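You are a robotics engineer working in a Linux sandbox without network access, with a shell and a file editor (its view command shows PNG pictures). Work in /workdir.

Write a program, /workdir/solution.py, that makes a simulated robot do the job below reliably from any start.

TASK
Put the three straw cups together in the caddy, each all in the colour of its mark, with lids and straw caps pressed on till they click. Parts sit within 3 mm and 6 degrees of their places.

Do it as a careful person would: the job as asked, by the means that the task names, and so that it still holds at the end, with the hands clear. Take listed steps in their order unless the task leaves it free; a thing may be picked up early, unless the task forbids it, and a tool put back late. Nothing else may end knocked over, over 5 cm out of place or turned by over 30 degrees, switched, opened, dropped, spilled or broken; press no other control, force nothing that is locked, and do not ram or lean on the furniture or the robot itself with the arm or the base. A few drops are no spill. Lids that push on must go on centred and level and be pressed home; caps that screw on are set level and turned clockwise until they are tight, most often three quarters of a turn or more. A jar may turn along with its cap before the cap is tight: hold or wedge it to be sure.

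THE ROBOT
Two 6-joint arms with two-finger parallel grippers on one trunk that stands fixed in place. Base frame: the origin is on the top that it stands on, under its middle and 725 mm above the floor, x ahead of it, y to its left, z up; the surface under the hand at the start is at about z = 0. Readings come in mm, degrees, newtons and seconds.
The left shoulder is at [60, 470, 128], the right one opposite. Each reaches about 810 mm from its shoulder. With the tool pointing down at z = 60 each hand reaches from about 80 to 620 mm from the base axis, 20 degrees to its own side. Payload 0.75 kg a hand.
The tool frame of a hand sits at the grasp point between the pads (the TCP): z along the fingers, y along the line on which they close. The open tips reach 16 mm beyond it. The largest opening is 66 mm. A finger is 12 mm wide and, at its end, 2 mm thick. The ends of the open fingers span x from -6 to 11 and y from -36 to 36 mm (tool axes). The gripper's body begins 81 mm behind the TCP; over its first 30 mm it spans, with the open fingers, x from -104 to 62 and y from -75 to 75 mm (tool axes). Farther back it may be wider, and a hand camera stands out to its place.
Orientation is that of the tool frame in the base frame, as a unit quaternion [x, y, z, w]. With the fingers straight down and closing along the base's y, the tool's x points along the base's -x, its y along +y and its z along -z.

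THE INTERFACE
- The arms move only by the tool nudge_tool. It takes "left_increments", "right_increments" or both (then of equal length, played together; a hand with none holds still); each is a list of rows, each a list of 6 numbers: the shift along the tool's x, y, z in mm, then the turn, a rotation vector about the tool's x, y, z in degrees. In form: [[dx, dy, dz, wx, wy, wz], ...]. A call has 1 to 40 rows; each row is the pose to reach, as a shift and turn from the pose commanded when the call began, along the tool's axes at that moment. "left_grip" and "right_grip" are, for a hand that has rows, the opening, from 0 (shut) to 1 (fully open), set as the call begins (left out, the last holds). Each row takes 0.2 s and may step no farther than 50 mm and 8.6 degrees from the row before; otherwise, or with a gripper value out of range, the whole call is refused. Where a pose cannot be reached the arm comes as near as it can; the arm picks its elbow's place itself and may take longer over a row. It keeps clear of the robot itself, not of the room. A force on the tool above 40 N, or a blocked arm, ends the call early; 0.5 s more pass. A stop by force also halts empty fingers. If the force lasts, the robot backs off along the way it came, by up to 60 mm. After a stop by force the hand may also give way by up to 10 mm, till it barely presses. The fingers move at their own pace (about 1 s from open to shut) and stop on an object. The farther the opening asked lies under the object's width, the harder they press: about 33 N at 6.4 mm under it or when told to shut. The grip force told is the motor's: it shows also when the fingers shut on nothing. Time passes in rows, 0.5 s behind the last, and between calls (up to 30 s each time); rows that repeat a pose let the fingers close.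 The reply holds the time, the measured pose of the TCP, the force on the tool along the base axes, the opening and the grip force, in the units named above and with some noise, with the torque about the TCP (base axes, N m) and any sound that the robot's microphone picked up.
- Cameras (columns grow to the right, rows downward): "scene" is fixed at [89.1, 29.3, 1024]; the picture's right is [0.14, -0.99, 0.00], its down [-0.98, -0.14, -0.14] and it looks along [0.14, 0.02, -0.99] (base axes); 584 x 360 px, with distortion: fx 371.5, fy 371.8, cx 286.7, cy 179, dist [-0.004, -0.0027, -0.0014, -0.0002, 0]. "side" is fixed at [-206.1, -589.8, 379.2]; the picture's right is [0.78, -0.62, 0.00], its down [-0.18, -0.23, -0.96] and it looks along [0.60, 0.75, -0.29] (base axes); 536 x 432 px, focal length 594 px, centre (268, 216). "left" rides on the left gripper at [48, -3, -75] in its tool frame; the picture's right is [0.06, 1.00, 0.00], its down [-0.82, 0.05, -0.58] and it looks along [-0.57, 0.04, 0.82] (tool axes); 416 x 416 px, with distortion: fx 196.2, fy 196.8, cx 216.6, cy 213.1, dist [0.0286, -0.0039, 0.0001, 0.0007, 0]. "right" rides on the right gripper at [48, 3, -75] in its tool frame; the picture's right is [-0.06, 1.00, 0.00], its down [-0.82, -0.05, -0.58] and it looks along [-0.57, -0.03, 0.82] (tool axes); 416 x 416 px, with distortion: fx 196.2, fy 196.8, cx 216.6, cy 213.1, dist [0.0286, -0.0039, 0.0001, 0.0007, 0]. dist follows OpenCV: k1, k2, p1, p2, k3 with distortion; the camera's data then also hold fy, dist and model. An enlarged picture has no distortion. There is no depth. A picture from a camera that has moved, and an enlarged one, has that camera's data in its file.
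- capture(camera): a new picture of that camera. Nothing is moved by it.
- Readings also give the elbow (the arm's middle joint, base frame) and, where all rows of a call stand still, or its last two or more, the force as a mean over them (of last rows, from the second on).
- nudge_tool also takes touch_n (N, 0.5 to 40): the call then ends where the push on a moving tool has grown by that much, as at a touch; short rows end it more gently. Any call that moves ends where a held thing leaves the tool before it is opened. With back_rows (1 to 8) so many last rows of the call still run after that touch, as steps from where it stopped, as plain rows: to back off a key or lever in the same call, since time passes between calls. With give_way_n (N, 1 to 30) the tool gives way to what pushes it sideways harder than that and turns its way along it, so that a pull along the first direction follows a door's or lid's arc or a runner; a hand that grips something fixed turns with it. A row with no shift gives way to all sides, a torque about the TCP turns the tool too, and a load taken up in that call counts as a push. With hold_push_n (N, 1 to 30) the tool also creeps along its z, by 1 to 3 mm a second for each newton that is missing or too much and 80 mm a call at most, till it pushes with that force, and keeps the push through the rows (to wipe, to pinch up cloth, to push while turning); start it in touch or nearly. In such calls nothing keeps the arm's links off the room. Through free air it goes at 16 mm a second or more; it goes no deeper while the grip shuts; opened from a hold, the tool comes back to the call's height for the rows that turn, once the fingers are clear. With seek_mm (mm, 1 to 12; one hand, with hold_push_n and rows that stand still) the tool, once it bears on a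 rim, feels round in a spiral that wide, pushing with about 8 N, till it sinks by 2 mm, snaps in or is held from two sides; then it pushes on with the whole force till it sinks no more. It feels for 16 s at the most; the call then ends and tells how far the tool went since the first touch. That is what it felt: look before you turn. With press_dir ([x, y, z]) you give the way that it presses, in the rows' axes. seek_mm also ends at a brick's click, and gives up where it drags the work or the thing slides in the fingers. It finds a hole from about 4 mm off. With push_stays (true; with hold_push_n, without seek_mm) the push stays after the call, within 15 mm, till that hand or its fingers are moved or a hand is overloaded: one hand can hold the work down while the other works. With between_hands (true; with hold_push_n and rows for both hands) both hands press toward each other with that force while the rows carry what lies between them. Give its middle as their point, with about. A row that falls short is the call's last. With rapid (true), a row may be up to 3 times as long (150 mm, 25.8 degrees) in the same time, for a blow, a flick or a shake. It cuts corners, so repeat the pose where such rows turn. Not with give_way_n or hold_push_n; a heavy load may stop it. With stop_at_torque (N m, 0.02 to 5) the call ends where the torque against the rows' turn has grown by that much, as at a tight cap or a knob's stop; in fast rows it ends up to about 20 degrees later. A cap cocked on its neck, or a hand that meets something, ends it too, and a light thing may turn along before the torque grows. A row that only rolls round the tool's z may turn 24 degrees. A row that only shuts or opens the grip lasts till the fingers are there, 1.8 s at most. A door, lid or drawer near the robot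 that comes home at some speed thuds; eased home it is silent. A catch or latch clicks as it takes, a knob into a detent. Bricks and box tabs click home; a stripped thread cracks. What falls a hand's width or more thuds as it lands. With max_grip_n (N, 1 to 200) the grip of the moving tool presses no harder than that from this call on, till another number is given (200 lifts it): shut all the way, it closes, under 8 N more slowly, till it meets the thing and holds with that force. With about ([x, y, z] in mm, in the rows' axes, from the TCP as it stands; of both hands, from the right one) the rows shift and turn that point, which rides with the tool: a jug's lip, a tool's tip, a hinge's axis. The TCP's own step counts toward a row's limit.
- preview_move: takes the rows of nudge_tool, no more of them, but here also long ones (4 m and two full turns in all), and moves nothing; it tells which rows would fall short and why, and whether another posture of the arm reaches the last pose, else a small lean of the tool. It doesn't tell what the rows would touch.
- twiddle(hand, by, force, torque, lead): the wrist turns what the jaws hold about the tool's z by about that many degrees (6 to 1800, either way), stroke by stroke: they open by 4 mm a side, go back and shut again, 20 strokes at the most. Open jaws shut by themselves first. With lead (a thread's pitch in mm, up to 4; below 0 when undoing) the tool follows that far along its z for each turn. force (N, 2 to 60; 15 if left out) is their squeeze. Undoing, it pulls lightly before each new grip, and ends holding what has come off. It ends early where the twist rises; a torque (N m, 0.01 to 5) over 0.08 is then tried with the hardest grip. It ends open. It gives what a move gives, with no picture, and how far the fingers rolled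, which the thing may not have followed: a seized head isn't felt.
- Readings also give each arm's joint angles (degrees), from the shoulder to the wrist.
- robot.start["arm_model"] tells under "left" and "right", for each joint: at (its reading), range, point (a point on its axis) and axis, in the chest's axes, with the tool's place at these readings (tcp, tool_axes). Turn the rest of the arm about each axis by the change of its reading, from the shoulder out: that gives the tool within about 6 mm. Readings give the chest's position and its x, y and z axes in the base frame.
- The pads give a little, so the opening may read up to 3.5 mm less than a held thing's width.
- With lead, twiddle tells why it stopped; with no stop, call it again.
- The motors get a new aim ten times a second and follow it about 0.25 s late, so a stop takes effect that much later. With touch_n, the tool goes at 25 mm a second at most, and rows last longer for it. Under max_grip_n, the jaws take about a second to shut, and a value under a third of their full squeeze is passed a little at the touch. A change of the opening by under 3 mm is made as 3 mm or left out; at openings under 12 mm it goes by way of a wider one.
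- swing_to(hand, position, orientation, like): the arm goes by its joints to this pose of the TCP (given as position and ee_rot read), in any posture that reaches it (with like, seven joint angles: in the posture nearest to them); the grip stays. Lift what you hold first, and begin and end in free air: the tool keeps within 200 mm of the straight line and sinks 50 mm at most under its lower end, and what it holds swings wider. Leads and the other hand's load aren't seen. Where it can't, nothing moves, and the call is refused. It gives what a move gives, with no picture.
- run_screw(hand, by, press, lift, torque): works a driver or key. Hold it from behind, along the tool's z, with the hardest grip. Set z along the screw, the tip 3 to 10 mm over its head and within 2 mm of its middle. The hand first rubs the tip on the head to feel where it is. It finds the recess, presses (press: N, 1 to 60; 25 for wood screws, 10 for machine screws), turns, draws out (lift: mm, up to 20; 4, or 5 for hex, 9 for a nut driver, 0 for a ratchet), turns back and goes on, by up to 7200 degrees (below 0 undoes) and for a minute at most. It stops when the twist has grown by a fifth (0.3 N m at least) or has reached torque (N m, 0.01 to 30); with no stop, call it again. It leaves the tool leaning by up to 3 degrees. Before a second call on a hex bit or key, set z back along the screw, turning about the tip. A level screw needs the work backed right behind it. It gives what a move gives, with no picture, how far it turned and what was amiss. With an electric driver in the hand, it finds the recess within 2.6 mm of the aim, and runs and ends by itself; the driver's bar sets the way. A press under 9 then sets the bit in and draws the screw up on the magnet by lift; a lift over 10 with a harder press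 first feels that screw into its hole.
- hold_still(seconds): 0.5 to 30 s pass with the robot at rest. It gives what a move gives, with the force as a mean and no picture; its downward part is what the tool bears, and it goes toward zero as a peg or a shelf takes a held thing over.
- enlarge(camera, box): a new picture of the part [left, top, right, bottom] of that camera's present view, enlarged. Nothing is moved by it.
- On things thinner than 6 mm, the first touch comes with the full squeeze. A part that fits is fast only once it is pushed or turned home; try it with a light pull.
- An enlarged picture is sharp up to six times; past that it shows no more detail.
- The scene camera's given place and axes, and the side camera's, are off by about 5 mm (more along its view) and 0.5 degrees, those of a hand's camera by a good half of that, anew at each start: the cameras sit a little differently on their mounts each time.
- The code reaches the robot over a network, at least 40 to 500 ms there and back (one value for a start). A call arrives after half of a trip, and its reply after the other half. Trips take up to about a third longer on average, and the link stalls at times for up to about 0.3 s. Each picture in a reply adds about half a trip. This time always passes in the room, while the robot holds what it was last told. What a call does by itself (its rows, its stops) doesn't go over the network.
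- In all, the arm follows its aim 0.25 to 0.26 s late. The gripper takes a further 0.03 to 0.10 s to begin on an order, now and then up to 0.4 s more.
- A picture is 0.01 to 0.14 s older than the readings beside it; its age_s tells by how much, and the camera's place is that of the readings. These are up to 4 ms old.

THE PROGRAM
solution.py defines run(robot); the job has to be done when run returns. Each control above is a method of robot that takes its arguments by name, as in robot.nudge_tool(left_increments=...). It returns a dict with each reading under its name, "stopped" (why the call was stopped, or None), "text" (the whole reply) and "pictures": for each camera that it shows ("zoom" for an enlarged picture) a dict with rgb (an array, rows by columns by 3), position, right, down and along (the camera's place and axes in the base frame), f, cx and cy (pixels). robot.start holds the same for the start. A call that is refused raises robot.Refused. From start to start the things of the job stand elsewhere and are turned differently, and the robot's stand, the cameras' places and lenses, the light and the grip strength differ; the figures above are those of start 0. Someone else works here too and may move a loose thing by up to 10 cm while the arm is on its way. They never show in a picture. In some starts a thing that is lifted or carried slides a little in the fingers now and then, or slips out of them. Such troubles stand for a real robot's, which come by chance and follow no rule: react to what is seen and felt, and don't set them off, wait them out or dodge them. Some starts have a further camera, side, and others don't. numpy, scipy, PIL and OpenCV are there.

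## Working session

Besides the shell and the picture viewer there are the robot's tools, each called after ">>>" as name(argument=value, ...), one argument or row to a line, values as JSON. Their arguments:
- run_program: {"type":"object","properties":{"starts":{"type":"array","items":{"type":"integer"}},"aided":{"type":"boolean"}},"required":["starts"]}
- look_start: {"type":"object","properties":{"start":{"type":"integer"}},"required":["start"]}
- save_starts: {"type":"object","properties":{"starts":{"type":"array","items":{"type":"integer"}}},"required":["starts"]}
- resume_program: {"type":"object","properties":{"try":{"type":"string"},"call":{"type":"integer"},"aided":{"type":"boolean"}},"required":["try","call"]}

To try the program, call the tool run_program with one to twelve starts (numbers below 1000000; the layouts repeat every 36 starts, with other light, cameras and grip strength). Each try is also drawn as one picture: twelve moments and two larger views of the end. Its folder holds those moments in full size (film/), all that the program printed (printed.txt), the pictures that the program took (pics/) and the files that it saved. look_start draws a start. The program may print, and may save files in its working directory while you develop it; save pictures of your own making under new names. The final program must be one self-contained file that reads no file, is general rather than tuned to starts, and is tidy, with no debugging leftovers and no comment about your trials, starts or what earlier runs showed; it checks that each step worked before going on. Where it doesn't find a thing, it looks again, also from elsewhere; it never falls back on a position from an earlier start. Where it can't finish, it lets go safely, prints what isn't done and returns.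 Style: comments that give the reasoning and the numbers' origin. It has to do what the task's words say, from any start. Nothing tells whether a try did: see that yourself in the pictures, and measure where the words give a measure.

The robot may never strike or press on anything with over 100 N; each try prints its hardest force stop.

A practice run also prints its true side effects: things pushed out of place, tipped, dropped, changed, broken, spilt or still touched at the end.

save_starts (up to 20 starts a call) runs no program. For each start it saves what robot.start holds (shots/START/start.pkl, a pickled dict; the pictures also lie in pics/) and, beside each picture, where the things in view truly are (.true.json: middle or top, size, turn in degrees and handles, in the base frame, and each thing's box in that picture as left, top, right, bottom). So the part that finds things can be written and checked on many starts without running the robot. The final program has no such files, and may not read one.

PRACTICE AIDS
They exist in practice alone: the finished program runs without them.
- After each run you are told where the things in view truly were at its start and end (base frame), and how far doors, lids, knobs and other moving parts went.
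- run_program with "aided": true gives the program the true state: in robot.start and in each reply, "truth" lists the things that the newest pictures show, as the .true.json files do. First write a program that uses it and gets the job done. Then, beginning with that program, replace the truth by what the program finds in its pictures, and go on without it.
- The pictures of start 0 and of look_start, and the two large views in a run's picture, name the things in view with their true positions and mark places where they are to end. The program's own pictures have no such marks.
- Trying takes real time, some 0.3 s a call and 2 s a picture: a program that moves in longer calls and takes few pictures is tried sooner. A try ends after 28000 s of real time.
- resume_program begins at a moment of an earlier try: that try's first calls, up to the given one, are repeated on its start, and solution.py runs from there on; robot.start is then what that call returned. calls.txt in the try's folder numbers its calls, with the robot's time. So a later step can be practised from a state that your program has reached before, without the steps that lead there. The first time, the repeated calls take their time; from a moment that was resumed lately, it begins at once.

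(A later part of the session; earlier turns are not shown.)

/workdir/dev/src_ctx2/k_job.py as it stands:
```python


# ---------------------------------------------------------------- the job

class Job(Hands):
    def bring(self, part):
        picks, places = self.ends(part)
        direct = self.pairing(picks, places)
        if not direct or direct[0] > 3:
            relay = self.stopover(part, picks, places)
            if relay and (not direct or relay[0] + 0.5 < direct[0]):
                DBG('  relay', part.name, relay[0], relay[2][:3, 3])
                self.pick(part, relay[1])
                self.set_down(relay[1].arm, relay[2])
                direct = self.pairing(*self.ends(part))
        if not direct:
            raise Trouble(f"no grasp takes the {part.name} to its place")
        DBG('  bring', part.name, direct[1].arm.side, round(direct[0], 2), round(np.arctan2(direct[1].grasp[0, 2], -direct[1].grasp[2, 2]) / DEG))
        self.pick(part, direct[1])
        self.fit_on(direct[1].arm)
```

```bash
cd /workdir && cat src/i_planner.py src/j_hands.py
```

```text
# ---------------------------------------------------------------- choosing how to move a part

BASES = {"lid": "beaker", "straw": "lid", "cap": "straw"}
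# A seated part's foot along the axis of the part that takes it.
SEATS = {"lid": BEAKER.length - 7, "straw": BEAKER_FLOOR - (BEAKER.length - 7), "cap": 130.0}
LIFT = 35.0     # a part is raised this far before it travels
Plan = collections.namedtuple("Plan", "cost hold stopover")


class Planner(Survey):
    """Chooses arm, grasp and, where one grasp will not do, a place to set a part down on the way."""

    def base(self, part):
        return self.things.get(f"{part.colour} {BASES[part.kind]}" if part.kind in BASES else "caddy")

    def planned_seat(self, kind, colour):
        caddy = self.things["caddy"]
        if kind == "beaker":
            return caddy.T @ pose([(caddy.shape.marks.index(colour) - 1) * WELL_PITCH, WELL_Y, WELL_FLOOR])
        return shifted(self.planned_seat(BASES[kind], colour), UP * SEATS[kind])

    def cup(self, part):
        """The parts of its own cup, which the grasps are made to clear."""
        return [t for t in self.things.values() if t.colour == part.colour and (t.done or t is part)]

    def carrier(self, part):
        return next((arm for arm in self.arms.values() if arm.held is part), None)

    def lift(self, part):
        """A straw has to come out of the holder, and rise over its top."""
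        return 58.0 if part.in_holder else LIFT

    def holds(self, part, T, lift, ways, finished=False, seated=False):
        """Those of the ways (holds by a key) that serve for the part at T, with their cost there.
        finished: with beakers, lids and straws already in the caddy."""
        without, extra = self.cup(part) if seated else [part], []
        if finished:
            earlier = [t for t in self.things.values() if t.kind in BASES.values()]
            without = earlier + [part]
            extra = [(t.shape, self.planned_seat(t.kind, t.colour)) for t in earlier
                     if not (seated and t.colour == part.colour)]
        rooms = {arm: Room(self, arm, without, False, extra) for arm in self.arms.values()}
        found = {key: best_hold(rooms[way.arm], part.kind, T, way.grasp, lift) for key, way in ways.items()
                 if not (seated and abs(way.grasp[2, 1]) > 0.5)}
        return {key: hold._replace(cost=hold.cost + GRASPS[part.kind][key[1]][0]) for key, hold in found.items() if hold}

    def ways(self, part):
        return {(side, k): Hold(0, arm, grasp, 0) for side, arm in self.arms.items()
                for k, (_, grasp) in enumerate(GRASPS[part.kind])}

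    def picks(self, part, finished=False):
        arm = self.carrier(part)
        if arm:
            return {("held", 0): Hold(0, arm, inv(arm.in_hand), 0)}
        seated = np.linalg.norm(gap(part.T, self.planned_seat(part.kind, part.colour))[:3]) < 12
        return self.holds(part, part.T, self.lift(part), self.ways(part), finished, seated)

    def places(self, part, ways, finished=False):
        seat = self.planned_seat(part.kind, part.colour)
        return self.holds(part, seat, HANDLING[part.kind].entry + HOVER, ways, finished, True)

    @staticmethod
    def pairing(first, second):
        """The cheapest grasp that serves at both ends, as a plan; or None."""
        both = [Plan(first[key].cost + second[key].cost, first[key], None) for key in first if key in second]
        return min(both, key=lambda plan: plan.cost, default=None)

    def free_spots(self, part):
        """Places on bare wood that both arms reach, those with most room around them first."""
        spots = box(np.arange(120, 440, 30), np.arange(-270, 271, 30), [0])
        room = Room(self, self.arms["left"], [part], other_arm=False)
        free = cKDTree(room.points[:, :2]).query(spots[:, :2])[0]
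        bare = self.unknown.query(spots[:, :2])[0]
        caddy = self.things["caddy"]
        free = np.minimum(free, caddy.shape.distance(apply(inv(caddy.T), spots + 10 * UP)) - 40)
        score = np.minimum(free, 90) - 0.15 * np.linalg.norm(spots - [240, 0, 0], axis=1)
        chosen = []
        for k in np.argsort(-score):
            if (min(free[k], bare[k] + 10) > max(45, part.shape.length / 2 + 10)
                    and all(np.linalg.norm(spots[k] - p) > 50 for p in chosen)):
                chosen.append(spots[k])
        return chosen

    def relay(self, part, picks, finished=False):
        """A plan to set the part down where another grasp can take it on to its seat; or None."""
        places, best = self.places(part, self.ways(part), finished), None
        for count, spot in enumerate(self.free_spots(part)[:8]):
            if best and count >= (2 if best.cost < 4 else 4):
                break
            standing = part.kind in ("beaker", "lid")
            for T in [pose(spot)] if standing else [lying(part.kind, spot, a * DEG) for a in range(0, 360, 45)]:
                first = self.pairing(picks, self.holds(part, T, LIFT, picks))
                second = first and self.pairing(self.holds(part, T, LIFT, places, finished), places)
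                if second and (best is None or first.cost + second.cost < best.cost):
                    best = Plan(first.cost + second.cost, first.hold, T)
        return best

    def direct(self, part):
        picks = self.picks(part)
        return self.pairing(picks, self.places(part, picks))

    def plan(self, part):
        """A cost over 3 means little room or reach, so a second grasp is then considered."""
        direct = self.direct(part)
        if direct and direct.cost < 3:
            return direct
        relay = self.relay(part, self.picks(part))
        if relay and (not direct or relay.cost + 0.5 < direct.cost):
            return relay
        if not direct:
            raise Trouble(f"no grasp takes the {part.name} to its place")
        return direct

    def rescue(self, cap):
        """A plan to move a cap now, if the finished cups would leave too little room to take it."""
        later = min([hold.cost for hold in self.picks(cap, True).values()], default=np.inf)
        if later < 1.6:
            return None
        picks = self.picks(cap)
        if min([hold.cost for hold in picks.values()], default=np.inf) < later - 0.3:
            return self.relay(cap, picks, True)
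        return None


# ---------------------------------------------------------------- handling one part

# The other cameras may be a little off against the working hand's, which sets the frame.
OTHER_VIEW = {"scene": information([1.2] * 3, [0.03] * 3), "left": information([1.5] * 3, [0.3] * 3)}
OTHER_VIEW["right"] = OTHER_VIEW["left"]
POISE = 4.0     # a part is centred this far above its first touch


class Hands(Planner):
    """Picks, sets down and fits parts, by eye."""

    def seat(self, part):
        """Where the part belongs on its base as that was last seen."""
        base = self.base(part)
        if part.kind == "beaker":
            return self.planned_seat(part.kind, part.colour)
        if part.kind == "straw":        # upright through the bore
            return pose(apply(base.T, 15 * UP) + UP * (SEATS["straw"] - 15))
        return base.T @ pose(UP * SEATS[part.kind])

    def mouth(self, part):
        """Points around the opening that takes the part."""
        seat, entry = self.seat(part), HANDLING[part.kind].entry
        radius, depth = {"beaker": (50, 5), "lid": (30, 35), "straw": (30, 20), "cap": (8, 40)}[part.kind]
        return apply(seat, np.vstack([ring(radius, entry, 8), ring(radius, entry - depth, 8)]))

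    def offset(self, part):
        """The part against its seat: sideways where the two meet and upward (mm), and its tilt."""
        D, entry = inv(self.seat(part)) @ part.T, HANDLING[part.kind].entry
        return np.hypot(*apply(D, UP * max(entry - D[2, 3], 0))[:2]), D[2, 3], np.arccos(min(D[2, 2], 1))

    def journey(self, arm, goal, **options):
        """Travels to a pose, with the other arm parked."""
        q = arm.solve(goal, 0.5)
        if q is None:
            raise Trouble(f"the {arm.side} arm cannot reach there")
        self.park(self.other(arm))
        self.travel(arm, q, **options)

    def shows(self, thing, views):
        filled = None if thing.kind == "caddy" else self.filled(thing, views)
        return thing.match > 0.4 and (filled is None or filled > 0.5)

    def sight(self, part, views, reaches=(6, 3, 1.5), rise=1.0, lean=0.3):
        """Refits a resting part; False if it is not where it was."""
        before = part.T
        part.rest_at(before, rise, lean)
        self.fit([part], views, reaches)
        DBG('    sight', part.name, part.match, part.kind != 'caddy' and self.filled(part, views), part.T[:3, 3] - before[:3, 3])
        if not self.shows(part, views):
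            part.T = before
            return False
        return True

    # ---- picking

    def pick(self, part, hold):
        arm, how = hold.arm, HANDLING[part.kind]

        def tool(back=0.0):
            return spun(part.T, hold.spin) @ hold.grasp @ pose(-back * UP)

        def check(reaches):
            if not self.sight(part, [self.look(arm.side, part.corners, 14)], reaches):
                raise Trouble(f"the {part.name} is not where it was")

        self.journey(arm, tool(STANDOFF), **{arm.side + "_grip": how.opening / FULL_OPENING})
        check((8, 4, 2, 1.2))
        if np.linalg.norm(arm.miss(tool(STANDOFF), (0, 0, 0))[:3]) > 4:
            arm.correct(tool(STANDOFF - 8))
        # The open fingers pass a beaker by less than 4 mm, so they are centred before they get there.
        arm.glide(tool(24 if part.kind == "beaker" else 9), 6, speed=10)
        if part.kind == "beaker":
            arm.settle(tool(15), 1.5, height=3)
        arm.correct(tool(1))
        check((3, 1.5, 1))
        if not arm.settle(tool(), 1.3, height=1.2) and np.linalg.norm(arm.miss(tool(), (0, 0, 0))[:3]) > 3:
            raise Trouble(f"the fingers did not get around the {part.name}")
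        rise = self.lift(part) * (part.T[:3, 2] if part.in_holder else UP)
        arm.grip(0, how.force)
        arm.held, arm.in_hand, part.clicked = part, inv(hold.grasp), False
        DBG('    gripped', arm.width)
        self.feel(arm)
        arm.glide(shifted(arm.pose, rise), 8, speed=12)
        self.carry(arm)
        self.in_hand(arm, [self.look(arm.side, part.corners)])

    def gripping(self, arm):
        """The pads give, so a held part reads up to 3.5 mm narrower than it is."""
        by_ends = abs(arm.in_hand[1, 2]) > 0.5
        width = arm.held.shape.length if by_ends else HANDLING[arm.held.kind].width
        return -5.5 < arm.width - width < (7 if arm.held.kind == "straw" else 3)     # or by its collar

    def feel(self, arm):
        if not self.gripping(arm):
            raise Trouble(f"the {arm.held.name} is not between the fingers")

    def in_hand(self, arm, views, base=None):
        """Measures how the part sits in the hand, and with it where its base is."""
        part, tool = arm.held, arm.pose
        self.feel(arm)
        self.carry(arm)
        before = part.T

        def expect(T):
            part.expect(T, self.grip_belief(tool, T))

        expect(before)
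        best = self.fit_alone(part, views[:1], (4, 2, 1.2)).match, part.T
        for swing, slide in itertools.product((0, 7, -7, 15, -15, 25, -25, 38, -38), (0, 6, 13)):
            if best[0] > 0.6:
                break
            swung = tool @ pose(10 * UP, rot([0, swing * DEG, 0])) @ pose(-10 * UP) @ inv(tool) @ before
            expect(shifted(swung, -slide * unit(UP - tool[:3, 1] * tool[2, 1])))
            if self.fit_alone(part, views[:1], (8, 4, 2, 1.2)).match > best[0] + 0.06:
                best = part.match, part.T
        expect(best[1])
        if base:
            base.rest_at(base.T, 1.0, 0.4)
        self.fit([part] + [base] * bool(base), views, (5, 2.5, 1.2))
        DBG('    in hand', part.name, best[0], part.match, round(part.seen), self.filled(part, views),
            gap(before, part.T) / np.r_[1, 1, 1, DEG, DEG, DEG], base and (base.match, round(base.seen), gap(base.expected, base.T)[:3]))
        if not self.shows(part, views):
            part.T = before
            raise Trouble(f"the {part.name} was not seen in the hand")
        arm.in_hand = inv(tool) @ part.T
        if base and not self.shows(base, views):
            base.T = base.expected
            raise Trouble(f"the {base.name} is not where it was")

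    @staticmethod
    def grip_belief(tool, T):
        """Flat pads leave a part free to slide along them and to swing about the line between them."""
        A = carried_to(T, tool @ pose(10 * UP))
        return A.T @ information([3, 0.4, 3], [1.2, 6, 1.2], tool[:3, :3]) @ A

    # ---- watching

    def foresee(self, view, things, noise):
        """What an enlarged picture (0.45 mm a pixel) would tell about two things, its own error aside."""
        H, A = np.zeros((12, 12)), np.vstack([carried_to(view.T, thing.T) for thing in things])
        for s, thing in zip((slice(0, 6), slice(6, 12)), things):
            edges = self.edges(view, thing, 0)
            if edges:
                H[s, s] = edges.normal_form(view.T, thing.T, 1)[0] * (view.depth(thing.middle) / view.f[0] / 0.45) ** 2
        return H - H @ A @ np.linalg.solve(noise + A.T @ H @ A, A.T @ H)

    def watch(self, arm, enough):
        """The cameras to watch the fitting by. Where the hand's own and the scene camera leave more
        doubt than `enough` (mm), the other hand goes where its camera adds most."""
        part, helper = arm.held, self.other(arm)
        things, target = (part, self.base(part)), apply(self.seat(part), UP * HANDLING[part.kind].entry)
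        known = (self.foresee(self.lens(arm.side), things, VIEW_NOISE[arm.side])
                 + self.foresee(self.lens("scene"), things, OTHER_VIEW["scene"]))
        known[:6, :6] += self.grip_belief(arm.pose, part.T)
        known[6:, 6:] += information([15, 15, 1], [1.5, 1.5, 10])
        between = np.hstack([carried_to(part.T, pose(target))[:3], -carried_to(things[1].T, pose(target))[:3]])

        def doubt(H):
            return np.sqrt(np.diag(between @ np.linalg.inv(H) @ between.T) @ [1, 1, 0.2])

        DBG('    own doubt', doubt(known))
        if doubt(known) < enough:
            return [arm.side, "scene"]
        room, found = Room(self, helper), []
        for yaw, rise, pitch, distance in itertools.product(range(0, 360, 20), (12, 28), (15, 45), (210, 290)):
            R = tool_axes(yaw * DEG, pitch * DEG)
            eye = target + distance * (UP * np.sin(rise * DEG) - heading(yaw * DEG) * np.cos(rise * DEG))
            q = helper.solve(pose(eye - R @ self.mounts[helper.side][:3, 3], R), 8)
            if q is not None and room.clearance(q, helper.width, True) > 35:
                added = self.foresee(self.lens(helper.side, q), things, OTHER_VIEW[helper.side])
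                found.append((doubt(known + added) + distance / 4000, q, (yaw, rise, pitch, distance)))
        for value, q, tag in sorted(found, key=lambda f: f[0])[:4]:
            DBG('    watch', value, tag)
            try:
                self.travel(helper, q)
                return [arm.side, "scene", helper.side]
            except Trouble:
                continue
        return [arm.side, "scene"]

    def look_at_work(self, part, cameras):
        """The part and the mouth of its base, from the working hand (the first camera) and the others."""
        self.carry(self.arms[cameras[0]])
        points = np.vstack([part.corners, self.mouth(part)])
        views = [self.look(camera, points, 10) for camera in cameras]
        for view in views[1:]:
            view.noise = OTHER_VIEW[view.camera]
        return views

    # ---- fitting

    def lower(self, arm, goal, point, short=2.5):
        """Down to a pose; False if something holds the hand up by more than `short` mm.
        A joint may merely stick, so it is asked three times."""
        learned = arm.learned.copy()
        for _ in range(3):
            arm.correct(goal, point)
            self.carry(arm)
            miss = arm.miss(goal, point)
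            DBG('      lower', miss[:3], miss[3:] / DEG)
            if miss[2] > -short:
                return True
        arm.learned = learned
        return False

    def centre(self, arm, tool, cameras):
        """Brings the held part just over its mouth. The chamfers take in about 3 mm."""
        part, entry = arm.held, HANDLING[arm.held.kind].entry
        for _ in range(5):
            self.in_hand(arm, self.look_at_work(part, cameras), self.base(part))
            aside, height, tilt = self.offset(part)
            DBG('    offset', aside, height - entry, tilt / DEG)
            if aside < 1.3 and tilt < 2.5 * DEG and height < entry + POISE + 3:
                return
            if aside > 4 or tilt > 5 * DEG or height > entry + HOVER + 5:
                arm.glide(tool(entry + HOVER - 3), speed=10)
            arm.settle(tool(entry + POISE), 0.9, arm.in_hand[:3, 3], 2.0)
        if aside > 2.2:
            raise Trouble(f"the {part.name} could not be centred")

    def enter(self, arm, tool, cameras):
        """Takes the centred part down to its seat; False if it does not go in or does not click."""
        part, entry = arm.held, HANDLING[arm.held.kind].entry

        def lower(height, short=2.5):
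            return self.lower(arm, tool(height), apply(arm.in_hand, UP * max(entry - height - 5, 0)), short)

        if part.kind == "beaker":       # it slides down the last millimetres by itself
            return lower(entry - 7, 4) and lower(0.5, 5)
        if part.kind == "straw":
            return lower(entry - 6, 3) and all(lower(height, 6) for height in (74, 50, 26, 3))
        clicks = self.clicks
        lower(entry - 4)
        self.in_hand(arm, self.look_at_work(part, cameras), self.base(part))
        aside, height, tilt = self.offset(part)
        DBG('    entered', aside, height, tilt / DEG)
        if self.clicks == clicks and (aside > {"lid": 2.8, "cap": 1.8}[part.kind] or tilt > 7 * DEG):
            return False
        q, point = arm.solve(shifted(arm.pose, -UP * max(height, 0)), 0), apply(arm.in_hand, 15 * UP)
        if q is None:
            raise Trouble(f"the {arm.side} arm cannot press the {part.name} on")
        for newtons in (5, 12, 19, 26, 33):
            clicked, stopped = self.clicks > clicks, arm.push(q, point, newtons)
            DBG('      press', newtons, gap(arm.pose, arm.pose_at(q)) / np.r_[1, 1, 1, DEG, DEG, DEG], arm.force, arm.width)
            if stopped or clicked:      # one step past the click presses it home
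                break
        arm.push(arm.q, point, 0)
        self.carry(arm)
        part.clicked = self.clicks > clicks
        return part.clicked

    def fit_on(self, arm):
        """Brings the held part onto its base, lets go and checks how it sits."""
        part, entry = arm.held, HANDLING[arm.held.kind].entry
        room = Room(self, arm, self.cup(part), other_arm=False)
        hold = best_hold(room, part.kind, self.seat(part), inv(arm.in_hand), entry + HOVER)
        if not hold:
            raise Trouble(f"the {part.name} cannot be put on as it is held")

        def tool(height):
            return spun(self.seat(part) @ pose(height * UP), hold.spin) @ inv(arm.in_hand)

        self.journey(arm, tool(entry + HOVER))
        cameras = self.watch(arm, 0.8 if part.kind in ("beaker", "lid") else 0)
        for attempt in range(3):
            self.centre(arm, tool, cameras)
            if self.enter(arm, tool, cameras):
                break
            arm.glide(shifted(arm.pose, UP * max(entry + 8 - self.offset(part)[1], 5)), 6, speed=8)
            self.carry(arm)
            if attempt == 2:
                raise Trouble(f"the {part.name} did not go home")
            if len(cameras) < 3:
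                cameras = self.watch(arm, 0)
        self.let_go(arm)
        views, base = self.look_at_work(part, cameras), self.base(part)
        part.rest_at(self.seat(part), 2, 2)
        base.rest_at(base.T, 1.0, 0.4)
        self.fit([part, base], views, (5, 2.5, 1.2))
        DBG('    seated', part.match, base.match, self.offset(part))
        part.done = self.shows(part, views) and self.seated(part)
        if not part.done:
            raise Trouble(f"the {part.name} does not sit in its place")

    def seated(self, part):
        aside, height, tilt = self.offset(part)
        return aside < 3 and abs(height) < 3 and tilt < 6 * DEG and (part.clicked or part.kind in ("beaker", "straw"))

    def let_go(self, arm):
        self.carry(arm)
        arm.grip(HANDLING[arm.held.kind].opening)
        arm.held = None
        arm.glide(arm.pose @ pose(-STANDOFF * UP), 8, speed=10)

    def set_down(self, arm, T):
        """Puts the held part on the table at T."""
        part = arm.held
        hold = best_hold(Room(self, arm, other_arm=False), part.kind, shifted(T, 1.5 * UP), inv(arm.in_hand), LIFT)
        if not hold:
            raise Trouble(f"the {part.name} cannot be set down as it is held")

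        def tool(height):
            return spun(shifted(T, UP * height), hold.spin) @ inv(arm.in_hand)

        self.journey(arm, tool(LIFT))
        with contextlib.suppress(Trouble):      # unseen, it is still better on the table than in the hand
            self.in_hand(arm, [self.look(arm.side, part.corners)])
        self.feel(arm)
        arm.glide(tool(8), 8, speed=8)
        self.lower(arm, tool(0.5), arm.in_hand[:3, 3], 1.2)
        self.let_go(arm)
        part.T = T
        if not self.sight(part, [self.look(arm.side, part.corners, 14)], (8, 4, 2, 1.2)):
            raise Trouble(f"the {part.name} did not stay where it was set down")
```

```bash
cd /workdir && cat src/k_job.py dev/dbg.py dev/off.py
```

```text
# ---------------------------------------------------------------- the job

CLEAR_HEIGHT = 175.0    # over the finished cups
TRIES = 5               # for each part


class Job(Hands):
    """Beakers, lids, straws and caps in the leaflet's order, with a new look at everything after a trouble."""

    def __init__(self, robot):
        super().__init__(robot)
        self.failures, self.rescues = collections.Counter(), collections.Counter()
        self.at_hand = None

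    def gone(self, thing, views):
        """True only if the pictures speak against its place; what is hidden is taken to be there."""
        filled = self.filled(thing, views) if thing.colour else None
        sightings = [e for e in (self.edges(view, thing, 3) for view in views) if e]
        expected, seen = sum(e.expected for e in sightings), sum(e.support(e.view.T, thing.T, e.reach) for e in sightings)
        GONE.append((thing.name, thing.done, filled, round(expected), seen / max(expected, 1)))
        return (filled is not None and filled < 0.3) or (expected > 30 and seen < 0.25 * expected)

    def resting(self):
        return [t for t in self.landmarks() if not self.carrier(t)]

    def glance(self):
        """Someone else works here too, so the whole table is checked before each reach."""
        views = [self.look("scene")]
        GONE.clear()
        moved_away = [t.name for t in self.resting() if self.gone(t, views)]
        DBG('  glance', *[g for g in GONE if (g[2] is not None and g[2] < 0.6) or (g[3] > 20 and g[4] < 0.5)])
        if moved_away:
            raise Trouble(f"not where it was: {', '.join(moved_away)}")

    def lose(self, thing):
        self.lost[thing.name] = self.things.pop(thing.name)
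        if thing.in_holder and "holder" in self.things:
            self.lose(self.things["holder"])

    def withdraw(self, arm):
        """Takes a hand out from between the things: back along its fingers if empty, then straight up."""
        if arm.held:
            arm.grip(0, HANDLING[arm.held.kind].force)
            if not self.gripping(arm):
                self.lose(arm.held)
                opening, arm.held = HANDLING[arm.held.kind].opening, None
                arm.grip(opening)
        room = Room(self, arm)
        if not arm.held and room.clearance(arm.q, arm.width) < 8:
            with contextlib.suppress(Trouble):
                arm.glide(arm.pose @ pose(-STANDOFF * UP), 8, speed=10)
        self.carry(arm)
        lowest = min(arm.pose[2, 3] - 16, arm.held.corners[:, 2].min() if arm.held else np.inf)
        path, least = [], min(room.clearance(arm.q, arm.width), 12) - 3
        for rise in np.arange(10, CLEAR_HEIGHT - lowest, 10):
            q = arm.solve(shifted(arm.pose, UP * rise), 1)
            if q is None or np.abs(q - ([arm.q] + path)[-1]).max() > 20 * DEG or room.clearance(q, arm.width) < least:
                break
            path.append(q)
        if path:
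            with contextlib.suppress(Trouble):
                arm.follow(path, 20)
        self.carry(arm)

    def follow_caddy(self, views):
        """If the caddy was moved, what stands in it has gone along."""
        caddy = self.things["caddy"]
        before = caddy.T
        if not self.sight(caddy, views, (4, 2), 0.1, 0.05):
            found = [c for c in map(self.find_caddy, views) if c]
            if found:
                T = max(found, key=lambda c: c.seen).T
                caddy.T = pose(T[:3, 3] * [1, 1, 0], rot(UP * np.arctan2(T[1, 0], T[0, 0])))
                if not self.sight(caddy, views, (6, 3, 1.5), 0.1, 0.05):
                    caddy.T = before
        for part in self.things.values():
            if part.done:
                part.T = caddy.T @ inv(before) @ part.T

    def look_in_place(self, part, views):
        """A part that got away over its place may have ended in it."""
        base, last = self.base(part), part.T
        if base and (base.done or base.kind == "caddy"):
            self.things[part.name], part.T = part, self.seat(part)
            if self.sight(part, views, (5, 2.5, 1.2), 1.5, 2):
                part.done = self.seated(part)
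            else:
                part.T = last
                del self.things[part.name]

    def take_stock(self):
        """Clears the view, checks every thing and looks for those that are not where they were."""
        for arm in self.arms.values():
            self.withdraw(arm)
        for arm in self.arms.values():
            self.park(arm)
        views = self.scene_tiles()
        self.follow_caddy(views)
        for part in self.resting():
            if part.colour and (self.gone(part, views) if part.done else not self.sight(part, views, (4, 2, 1.2), 0.3, 0.3)):
                self.lose(part)
        for kind, colour in self.missing():
            if f"{colour} {kind}" in self.lost:
                self.look_in_place(self.lost[f"{colour} {kind}"], views)
        self.search(views)
        self.floor = SURVEY_FLOOR if self.missing() else 0.0
        self.search_around([])
        self.floor = 0.0

    def carry_out(self, part, plan):
        arm = plan.hold.arm
        DBG('  bring', part.name, arm.side, plan.cost, round(np.arctan2(plan.hold.grasp[0, 2], -plan.hold.grasp[2, 2]) / DEG), plan.stopover is not None and plan.stopover[:3, 3])
        if not arm.held:
            self.glance()
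            self.pick(part, plan.hold)
            if plan.stopover is None and not self.direct(part):     # it may sit askew in the fingers
                plan = self.plan(part)
        if plan.stopover is None:
            self.fit_on(arm)
        else:
            self.set_down(arm, plan.stopover)

    def put_aside(self, arm):
        """Frees a hand: sets its part down for a new grasp, or else on any free spot."""
        part = arm.held
        plan = self.relay(part, self.picks(part), part.kind == "cap")
        poses = [pose(spot) if part.kind in ("beaker", "lid") else lying(part.kind, spot, yaw * DEG)
                 for spot in self.free_spots(part) for yaw in range(0, 360, 45)]
        for T in [plan.stopover] if plan else poses:
            if self.holds(part, T, LIFT, self.picks(part)):
                return self.set_down(arm, T)
        raise Trouble(f"there is no place to set the {part.name} down")

    def ready(self, part):
        return part.kind == "beaker" or getattr(self.base(part), "done", False)

    def next_step(self):
        """The part to see to and its plan (None: put it aside); or None when all that can be is done."""
        for arm in self.arms.values():
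            if arm.held and self.failures[arm.held.name] < TRIES + 2:
                part = self.at_hand = arm.held
                return part, self.plan(part) if self.ready(part) and self.failures[part.name] in (0, 1, 3) else None
        todo = [t for t in self.things.values() if t.colour and not t.done and self.failures[t.name] < TRIES]
        for kind in SHAPES:
            parts = [t for t in todo if t.kind == kind and self.ready(t)]
            if not parts:
                continue
            for cap in todo:
                if cap.kind == "cap" != kind and self.rescues[cap.name, kind] < 2:
                    self.at_hand, plan = cap, self.rescue(cap)
                    self.rescues[cap.name, kind] += 1 if plan else 2
                    if plan:
                        return cap, plan
            # The easiest first: taking it away makes room for the others.
            part, plan = min(((part, self.direct(part)) for part in parts),
                             key=lambda p: (p[1].cost if p[1] else 9) + 3 * self.failures[p[0].name])
            self.at_hand = part
            return part, plan if plan and plan.cost < 3 else self.plan(part)
        return None

    def assemble(self):
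        checked = False
        for _ in range(70):
            self.at_hand = None
            try:
                step = self.next_step()
                if step is None and checked:
                    return
                checked = step is None
                if step is None:
                    self.take_stock()
                elif step[1] is None:
                    self.put_aside(self.carrier(step[0]))
                else:
                    self.carry_out(*step)
                DBG_STEP(self, step)
            except (Trouble, self.robot.Refused) as why:
                print(f"Trouble: {why}")
                DBG('!! TROUBLE', why)
                self.failures[self.at_hand and self.at_hand.name] += 1
                with contextlib.suppress(Trouble, self.robot.Refused):
                    self.take_stock()
                DBG_STEP(self, None)

    def finish(self):
        """Hands clear, and a word on what is left."""
        for arm in self.arms.values():
            with contextlib.suppress(Trouble, self.robot.Refused):
                if arm.held:
                    self.put_aside(arm)
                self.withdraw(arm)
                self.park(arm)
        left = [f"{colour} {kind}" for kind in SHAPES for colour in COLOURS
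                if not getattr(self.things.get(f"{colour} {kind}"), "done", False)]
        print(f"Not done: {', '.join(left)}." if left else "All three cups are together in the caddy.")


def run(robot):
    job = Job(robot)
    try:
        job.survey()
        DBG_SURVEY(job)
        job.assemble()
    except (Trouble, robot.Refused) as why:
        print(f"Trouble: {why}")
    job.finish()

import pickle, time, traceback, os
np.set_printoptions(precision=2,suppress=True,linewidth=220,legacy='1.25')
def _fmt(x):
    if isinstance(x,(float,np.floating)): return f'{x:.2f}'
    if isinstance(x,tuple): return '('+' '.join(map(_fmt,x))+')'
    return str(x)
_out=open('dbg.txt','w')
def DBG(*a): print(*map(_fmt,a),file=_out,flush=True)
LOG=[]
_look=Station.look
def _look2(self,camera,points=None,border=12.0):
    v=_look(self,camera,points,border); v.number=len(LOG)
    v.things={n:t.T.copy() for n,t in self.things.items()}; v.call=self.calls
    d=v.__dict__
    LOG.append(v); _slim()
    return v
def _slim():
    for v in LOG[:-40]:
        if hasattr(v,'rgb') and not hasattr(v,'rgb8') and v.number>45:
            v.rgb8=(v.rgb*255+.5).astype(np.uint8); del v.rgb, v.hsv; v.maps={}
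Station.look=_look2
_fit=Station.fit
def _fit2(self,things,views,*a,**k):
    _fit(self,things,views,*a,**k)
    if len(views)<4:
        for v in views: v.fitted={t.name:t.T.copy() for t in things}
        DBG('        views',[v.number for v in views])
Station.fit=_fit2
_call=Station.call
Station.calls=0
def _call2(self,name,**kw):
    r=_call(self,name,**kw); self.calls+=1
    if 't' in r: self.t=r['t']
    if r.get('truth'):
        self.truth=getattr(self,'truth',{}); self.truth.update({t['name'].replace('beaker lid','lid').replace('straw cap','cap').replace('cup caddy','caddy').replace('straw holder','holder'):t for t in r['truth']})
    if 'left_position' in r:
        extra=[l for l in r['text'].splitlines() if not l.startswith(('left_','right_','chest','t:','left joints','right joints','stops so far'))]
        if extra: DBG('   >>',self.calls,r.get('t'),name,extra)
    return r
Station.call=_call2
def dump(st,name='log.pkl'):
    out=[]
    for v in LOG:
        d={k:x for k,x in v.__dict__.items() if k not in('rgb','hsv','maps')}
        if 'rgb8' not in d: d['rgb8']=(v.rgb*255+.5).astype(np.uint8)
        out.append(d)
    pickle.dump(dict(views=out,start=getattr(st,'start0',st.robot.start),scene=st.scene_error,errors={h:a.errors for h,a in st.arms.items()},things={n:(t.kind,t.colour,t.T,getattr(t.shape,'marks',None)) for n,t in st.things.items()},fix=[T for s,T in st.fixtures if s is LEAFLET],truth=getattr(st,'truth',None)),open(name,'wb'))
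def checkpoint(st,tag):
    DBG(f'== {tag} call {st.calls} t {st.t} cpu {time.process_time():.0f} wall {time.time()-_T0:.0f}')
    pickle.dump(dict(start=getattr(st,'start0',st.robot.start),calls=st.calls,scene=st.scene_error,arms={h:(a.errors,(a.aim,a.anchored,a.way,a.learned),a.held and a.held.name,a.in_hand) for h,a in st.arms.items()},
        things={n:(t.kind,t.colour,t.T,getattr(t.shape,'marks',None),(t.done,t.clicked)) for n,t in st.things.items()},lost={n:(t.kind,t.colour,t.T) for n,t in st.lost.items()},holes=getattr(st,'holes',None),fix=[(None if s is LEAFLET else s.clouds,T) for s,T in st.fixtures[3:]],
        unknown=st.unknown.data,wood={n:l.wood for n,l in st.lenses.items()}),open(f'cp_{st.calls}.pkl','wb'))
def restore(cls,robot,path):
    d=pickle.load(open(path,'rb')); now=robot.start
    class R: start=d['start']
    st=cls(R); st.robot=robot; st.start0=d['start']; st.calls=d['calls']; st.scene_error=d['scene']
    for n,(kind,colour,T,marks,done) in d['things'].items():
        st.things[n]=Thing(kind,colour,Caddy(marks) if kind=='caddy' else HOLDER if kind=='holder' else SHAPES[kind],T); st.things[n].done,st.things[n].clicked=done
    st.lost={n:Thing(k,c,HOLDER if k=='holder' else SHAPES[k],T) for n,(k,c,T) in d['lost'].items()}; st.holes=d['holes']
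    for h,a in st.arms.items():
        a.errors,(a.aim,a.anchored,a.way,a.learned),held,a.in_hand=d['arms'][h]; a.held=held and st.things[held]
    st.fixtures+=[(LEAFLET if c is None else Solid(c),T) for c,T in d['fix']]; st.unknown=cKDTree(d['unknown'])
    for n,l in st.lenses.items(): l.wood=d['wood'][n]
    st.call('hold_still',seconds=0.5)
    return st
_T0=time.time()
def compare(st):
    for n,t in st.things.items():
        tr=getattr(st,'truth',{}).get(n)
        s=f'{n:14s} {t.middle} match {getattr(t,"match",0):.2f} seen {getattr(t,"seen",0):.0f}'
        if tr:
            s+=f' err {t.middle-tr["centre"]}'
            if t.kind=='cap': s+=f' yaw err {wrapped(np.arctan2(t.T[1,2],t.T[0,2])-tr["yaw"]*DEG)/DEG:.0f}'
        DBG(s)
    DBG('leaflets',[(T[:2,3].round(),round(np.arctan2(T[1,0],T[0,0])/DEG)) for s,T in st.fixtures[3:]])
    for h,a in st.arms.items(): DBG(h,a.errors[:6]/DEG,a.errors[6:9],a.errors[9:12]/DEG,a.errors[12:15],a.errors[15:]/DEG)
    DBG('scene',st.scene_error[:3],st.scene_error[3:]/DEG)

GONE=[]
def DBG_STEP(st,step): checkpoint(st,step[0].name if step else 'stock')
def DBG_SURVEY(st):
    global JOB
    JOB=st; compare(st); checkpoint(st,'survey')
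_init=Job.__init__
def _init2(self,robot):
    global JOB
    JOB=self; _init(self,robot)
Job.__init__=_init2
_run=run
def run(robot):
    try:
        if RESUME:
            st=restore(Job,robot,RESUME); st.assemble(); st.finish()
        else: _run(robot)
    except Exception: DBG(traceback.format_exc()); print(traceback.format_exc())
    finally: DBG('end',JOB.calls,getattr(JOB,'t',0),time.process_time(),time.time()-_T0); dump(JOB)
RESUME=None
import pickle, json, glob, sys, time
def DBG(*a): print(*a)
GONE=[]
for f in sorted(glob.glob('/workdir/src/*.py')): exec(compile(open(f).read(),f,'exec'))
np.set_printoptions(precision=2,suppress=True,linewidth=200)
class Fake:
    def __init__(s,start): s.start=start
def load(run,cls=None,things=True):
    d=pickle.load(open(glob.glob(f'/workdir/runs/{run}*/log.pkl')[0] if not run.endswith('.pkl') else run,'rb'))
    st=(cls or Job)(Fake(d['start']))
    st.scene_error=d['scene']
    for h in SIDES: st.arms[h].errors=d['errors'][h]
    if things:
        for n,(kind,colour,T,marks) in d['things'].items():
            sh=Caddy(marks) if kind=='caddy' else HOLDER if kind=='holder' else SHAPES[kind]
            st.things[n]=Thing(kind,colour,sh,T)
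    st.fixtures+=[(LEAFLET,T) for T in d['fix']]
    views=[]
    for x in d['views']:
        v=View.__new__(View); v.__dict__.update(x); v.rgb=x['rgb8'].astype(np.float32)/255
        v.hsv=cv2.cvtColor(cv2.GaussianBlur(v.rgb,(0,0),0.8),cv2.COLOR_RGB2HSV); v.maps={}
        v.T=moved(st.camera(v)[0],v.offset)
        views.append(v)
    st.truth=d['truth']; st.d=d
    return st,views
def draw(view,objs,k=2,crop=None):
    im=cv2.resize((view.rgb*255).astype(np.uint8)[...,::-1],None,fx=k,fy=k,interpolation=cv2.INTER_CUBIC).copy()
    for o in objs:
        sh,T,c=(o.shape,o.T,o.colour) if isinstance(o,Thing) else o
        eye=apply(inv(T),view.T[:3,3])
        if hasattr(sh,'edges'): E=[(n,X) for n,ol,(X,t,_) in sh.edges(eye,c)]
        else: E=[('dark',np.vstack(sh.clouds))]
        for name,X in E:
            W=apply(T,X)
            for uv,z in zip(view.project(W),view.depth(W)):
                if z>10 and np.abs(uv).max()<3000: cv2.circle(im,tuple(np.round(((uv+.5)*k-.5)*8).astype(int)),8,(0,0,255) if name!='dark' else (255,255,0),-1,cv2.LINE_AA,3)
    if crop is not None:
        p,r=crop; c=((view.project(p)+.5)*k).astype(int); r=int(r*k*view.f[0]/view.depth(p))
        im=cv2.getRectSubPix(im,(2*r,2*r),(float(c[0]),float(c[1])))
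    cv2.putText(im,f'{getattr(view,"number","")} {view.camera}',(3,14),0,0.5,(255,0,0),1)
    return im
def grid(ims,cols,out='/workdir/dev/m.png',h=None):
    if h: ims=[cv2.resize(i,(int(i.shape[1]*h/i.shape[0]),h),interpolation=cv2.INTER_AREA if h<i.shape[0] else cv2.INTER_CUBIC) for i in ims]
    H=max(i.shape[0] for i in ims);W=max(i.shape[1] for i in ims)
    g=np.zeros(((len(ims)+cols-1)//cols*H,cols*W,3),np.uint8)
    for k,i in enumerate(ims): g[k//cols*H:k//cols*H+i.shape[0],k%cols*W:k%cols*W+i.shape[1]]=i
    cv2.imwrite(out,g)
```

>>> run_program(
  starts=[9],
)

```text
start 9: the program ran to its end; ended at 727 s after 436 calls; force stops 0; side effects: none; picture: runs/013_start9/film.png
truly, at the start (base frame, mm): cup caddy middle [400.0, 87.0, 16.0], turned -95.0 degrees; green beaker middle [260.0, 212.0, 44.0], turned 87.0 degrees; green straw middle [448.0, -189.0, 75.0], turned -8.0 degrees; purple beaker middle [361.0, 297.0, 44.0], turned 74.0 degrees; purple straw middle [349.0, -175.0, 75.0], turned -8.0 degrees; yellow beaker middle [62.0, 106.0, 44.0], turned -163.0 degrees; yellow straw middle [398.0, -182.0, 75.0], turned -8.0 degrees; green beaker lid middle [227.0, -10.0, 11.0], turned -62.0 degrees; green straw cap middle [170.0, -107.0, 9.0], turned -40.0 degrees; purple beaker lid middle [187.0, 82.0, 11.0], turned -96.0 degrees; purple straw cap middle [459.0, -91.0, 9.0], turned -70.0 degrees; yellow beaker lid middle [165.0, 340.0, 11.0], turned 169.0 degrees; yellow straw cap middle [254.0, -91.0, 9.0], turned 64.0 degrees; straw cup leaflet middle [573.0, 152.0, 133.0], turned -90.0 degrees; straw holder middle [398.0, -182.0, 16.0], turned -8.0 degrees; sugared toast stick middle [305.0, -295.0, 18.0], turned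 -95.0 degrees
truly, at the end (base frame, mm): cup caddy middle [400.0, 87.0, 16.0], turned -95.0 degrees; green beaker middle [413.0, 168.0, 54.0], turned 83.0 degrees; green straw middle [414.0, 168.0, 84.0], turned -54.0 degrees; purple beaker middle [405.0, 87.0, 54.0], turned -24.0 degrees; purple straw middle [405.0, 85.0, 84.0], turned 27.0 degrees; yellow beaker middle [398.0, 5.0, 54.0], turned -79.0 degrees; yellow straw middle [398.0, 5.0, 84.0], turned -13.0 degrees; green beaker lid middle [413.0, 168.0, 102.0], turned -103.0 degrees; green straw cap middle [413.0, 168.0, 154.0], turned -157.0 degrees; purple beaker lid middle [405.0, 87.0, 102.0], turned 141.0 degrees; purple straw cap middle [405.0, 93.0, 154.0], turned -167.0 degrees; yellow beaker lid middle [398.0, 5.0, 102.0], turned 1.0 degrees; yellow straw cap middle [398.0, 5.0, 154.0], turned 180.0 degrees; red pizza box front wall middle [320.0, -476.0, 2.0], turned to -0.0 degrees (shut 90.0, open 0.0); red pizza box middle [320.0, -583.0, 2.0], turned -180.0 degrees; red pizza box wall top middle [320.0, -447.0, 2.0], turned to -0.0 degrees (shut 90.0, open 0.0)
truly, parts that move: red pizza box front wall turns from 90 (shut) to 0 (open) degrees: -0 at the start, -0 to -0 on the way, -0 at the end; red pizza box wall top turns from 90 (shut) to 0 (open) degrees: -0 at the start, -0 to -0 on the way, -0 at the end
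All three cups are together in the caddy.
```

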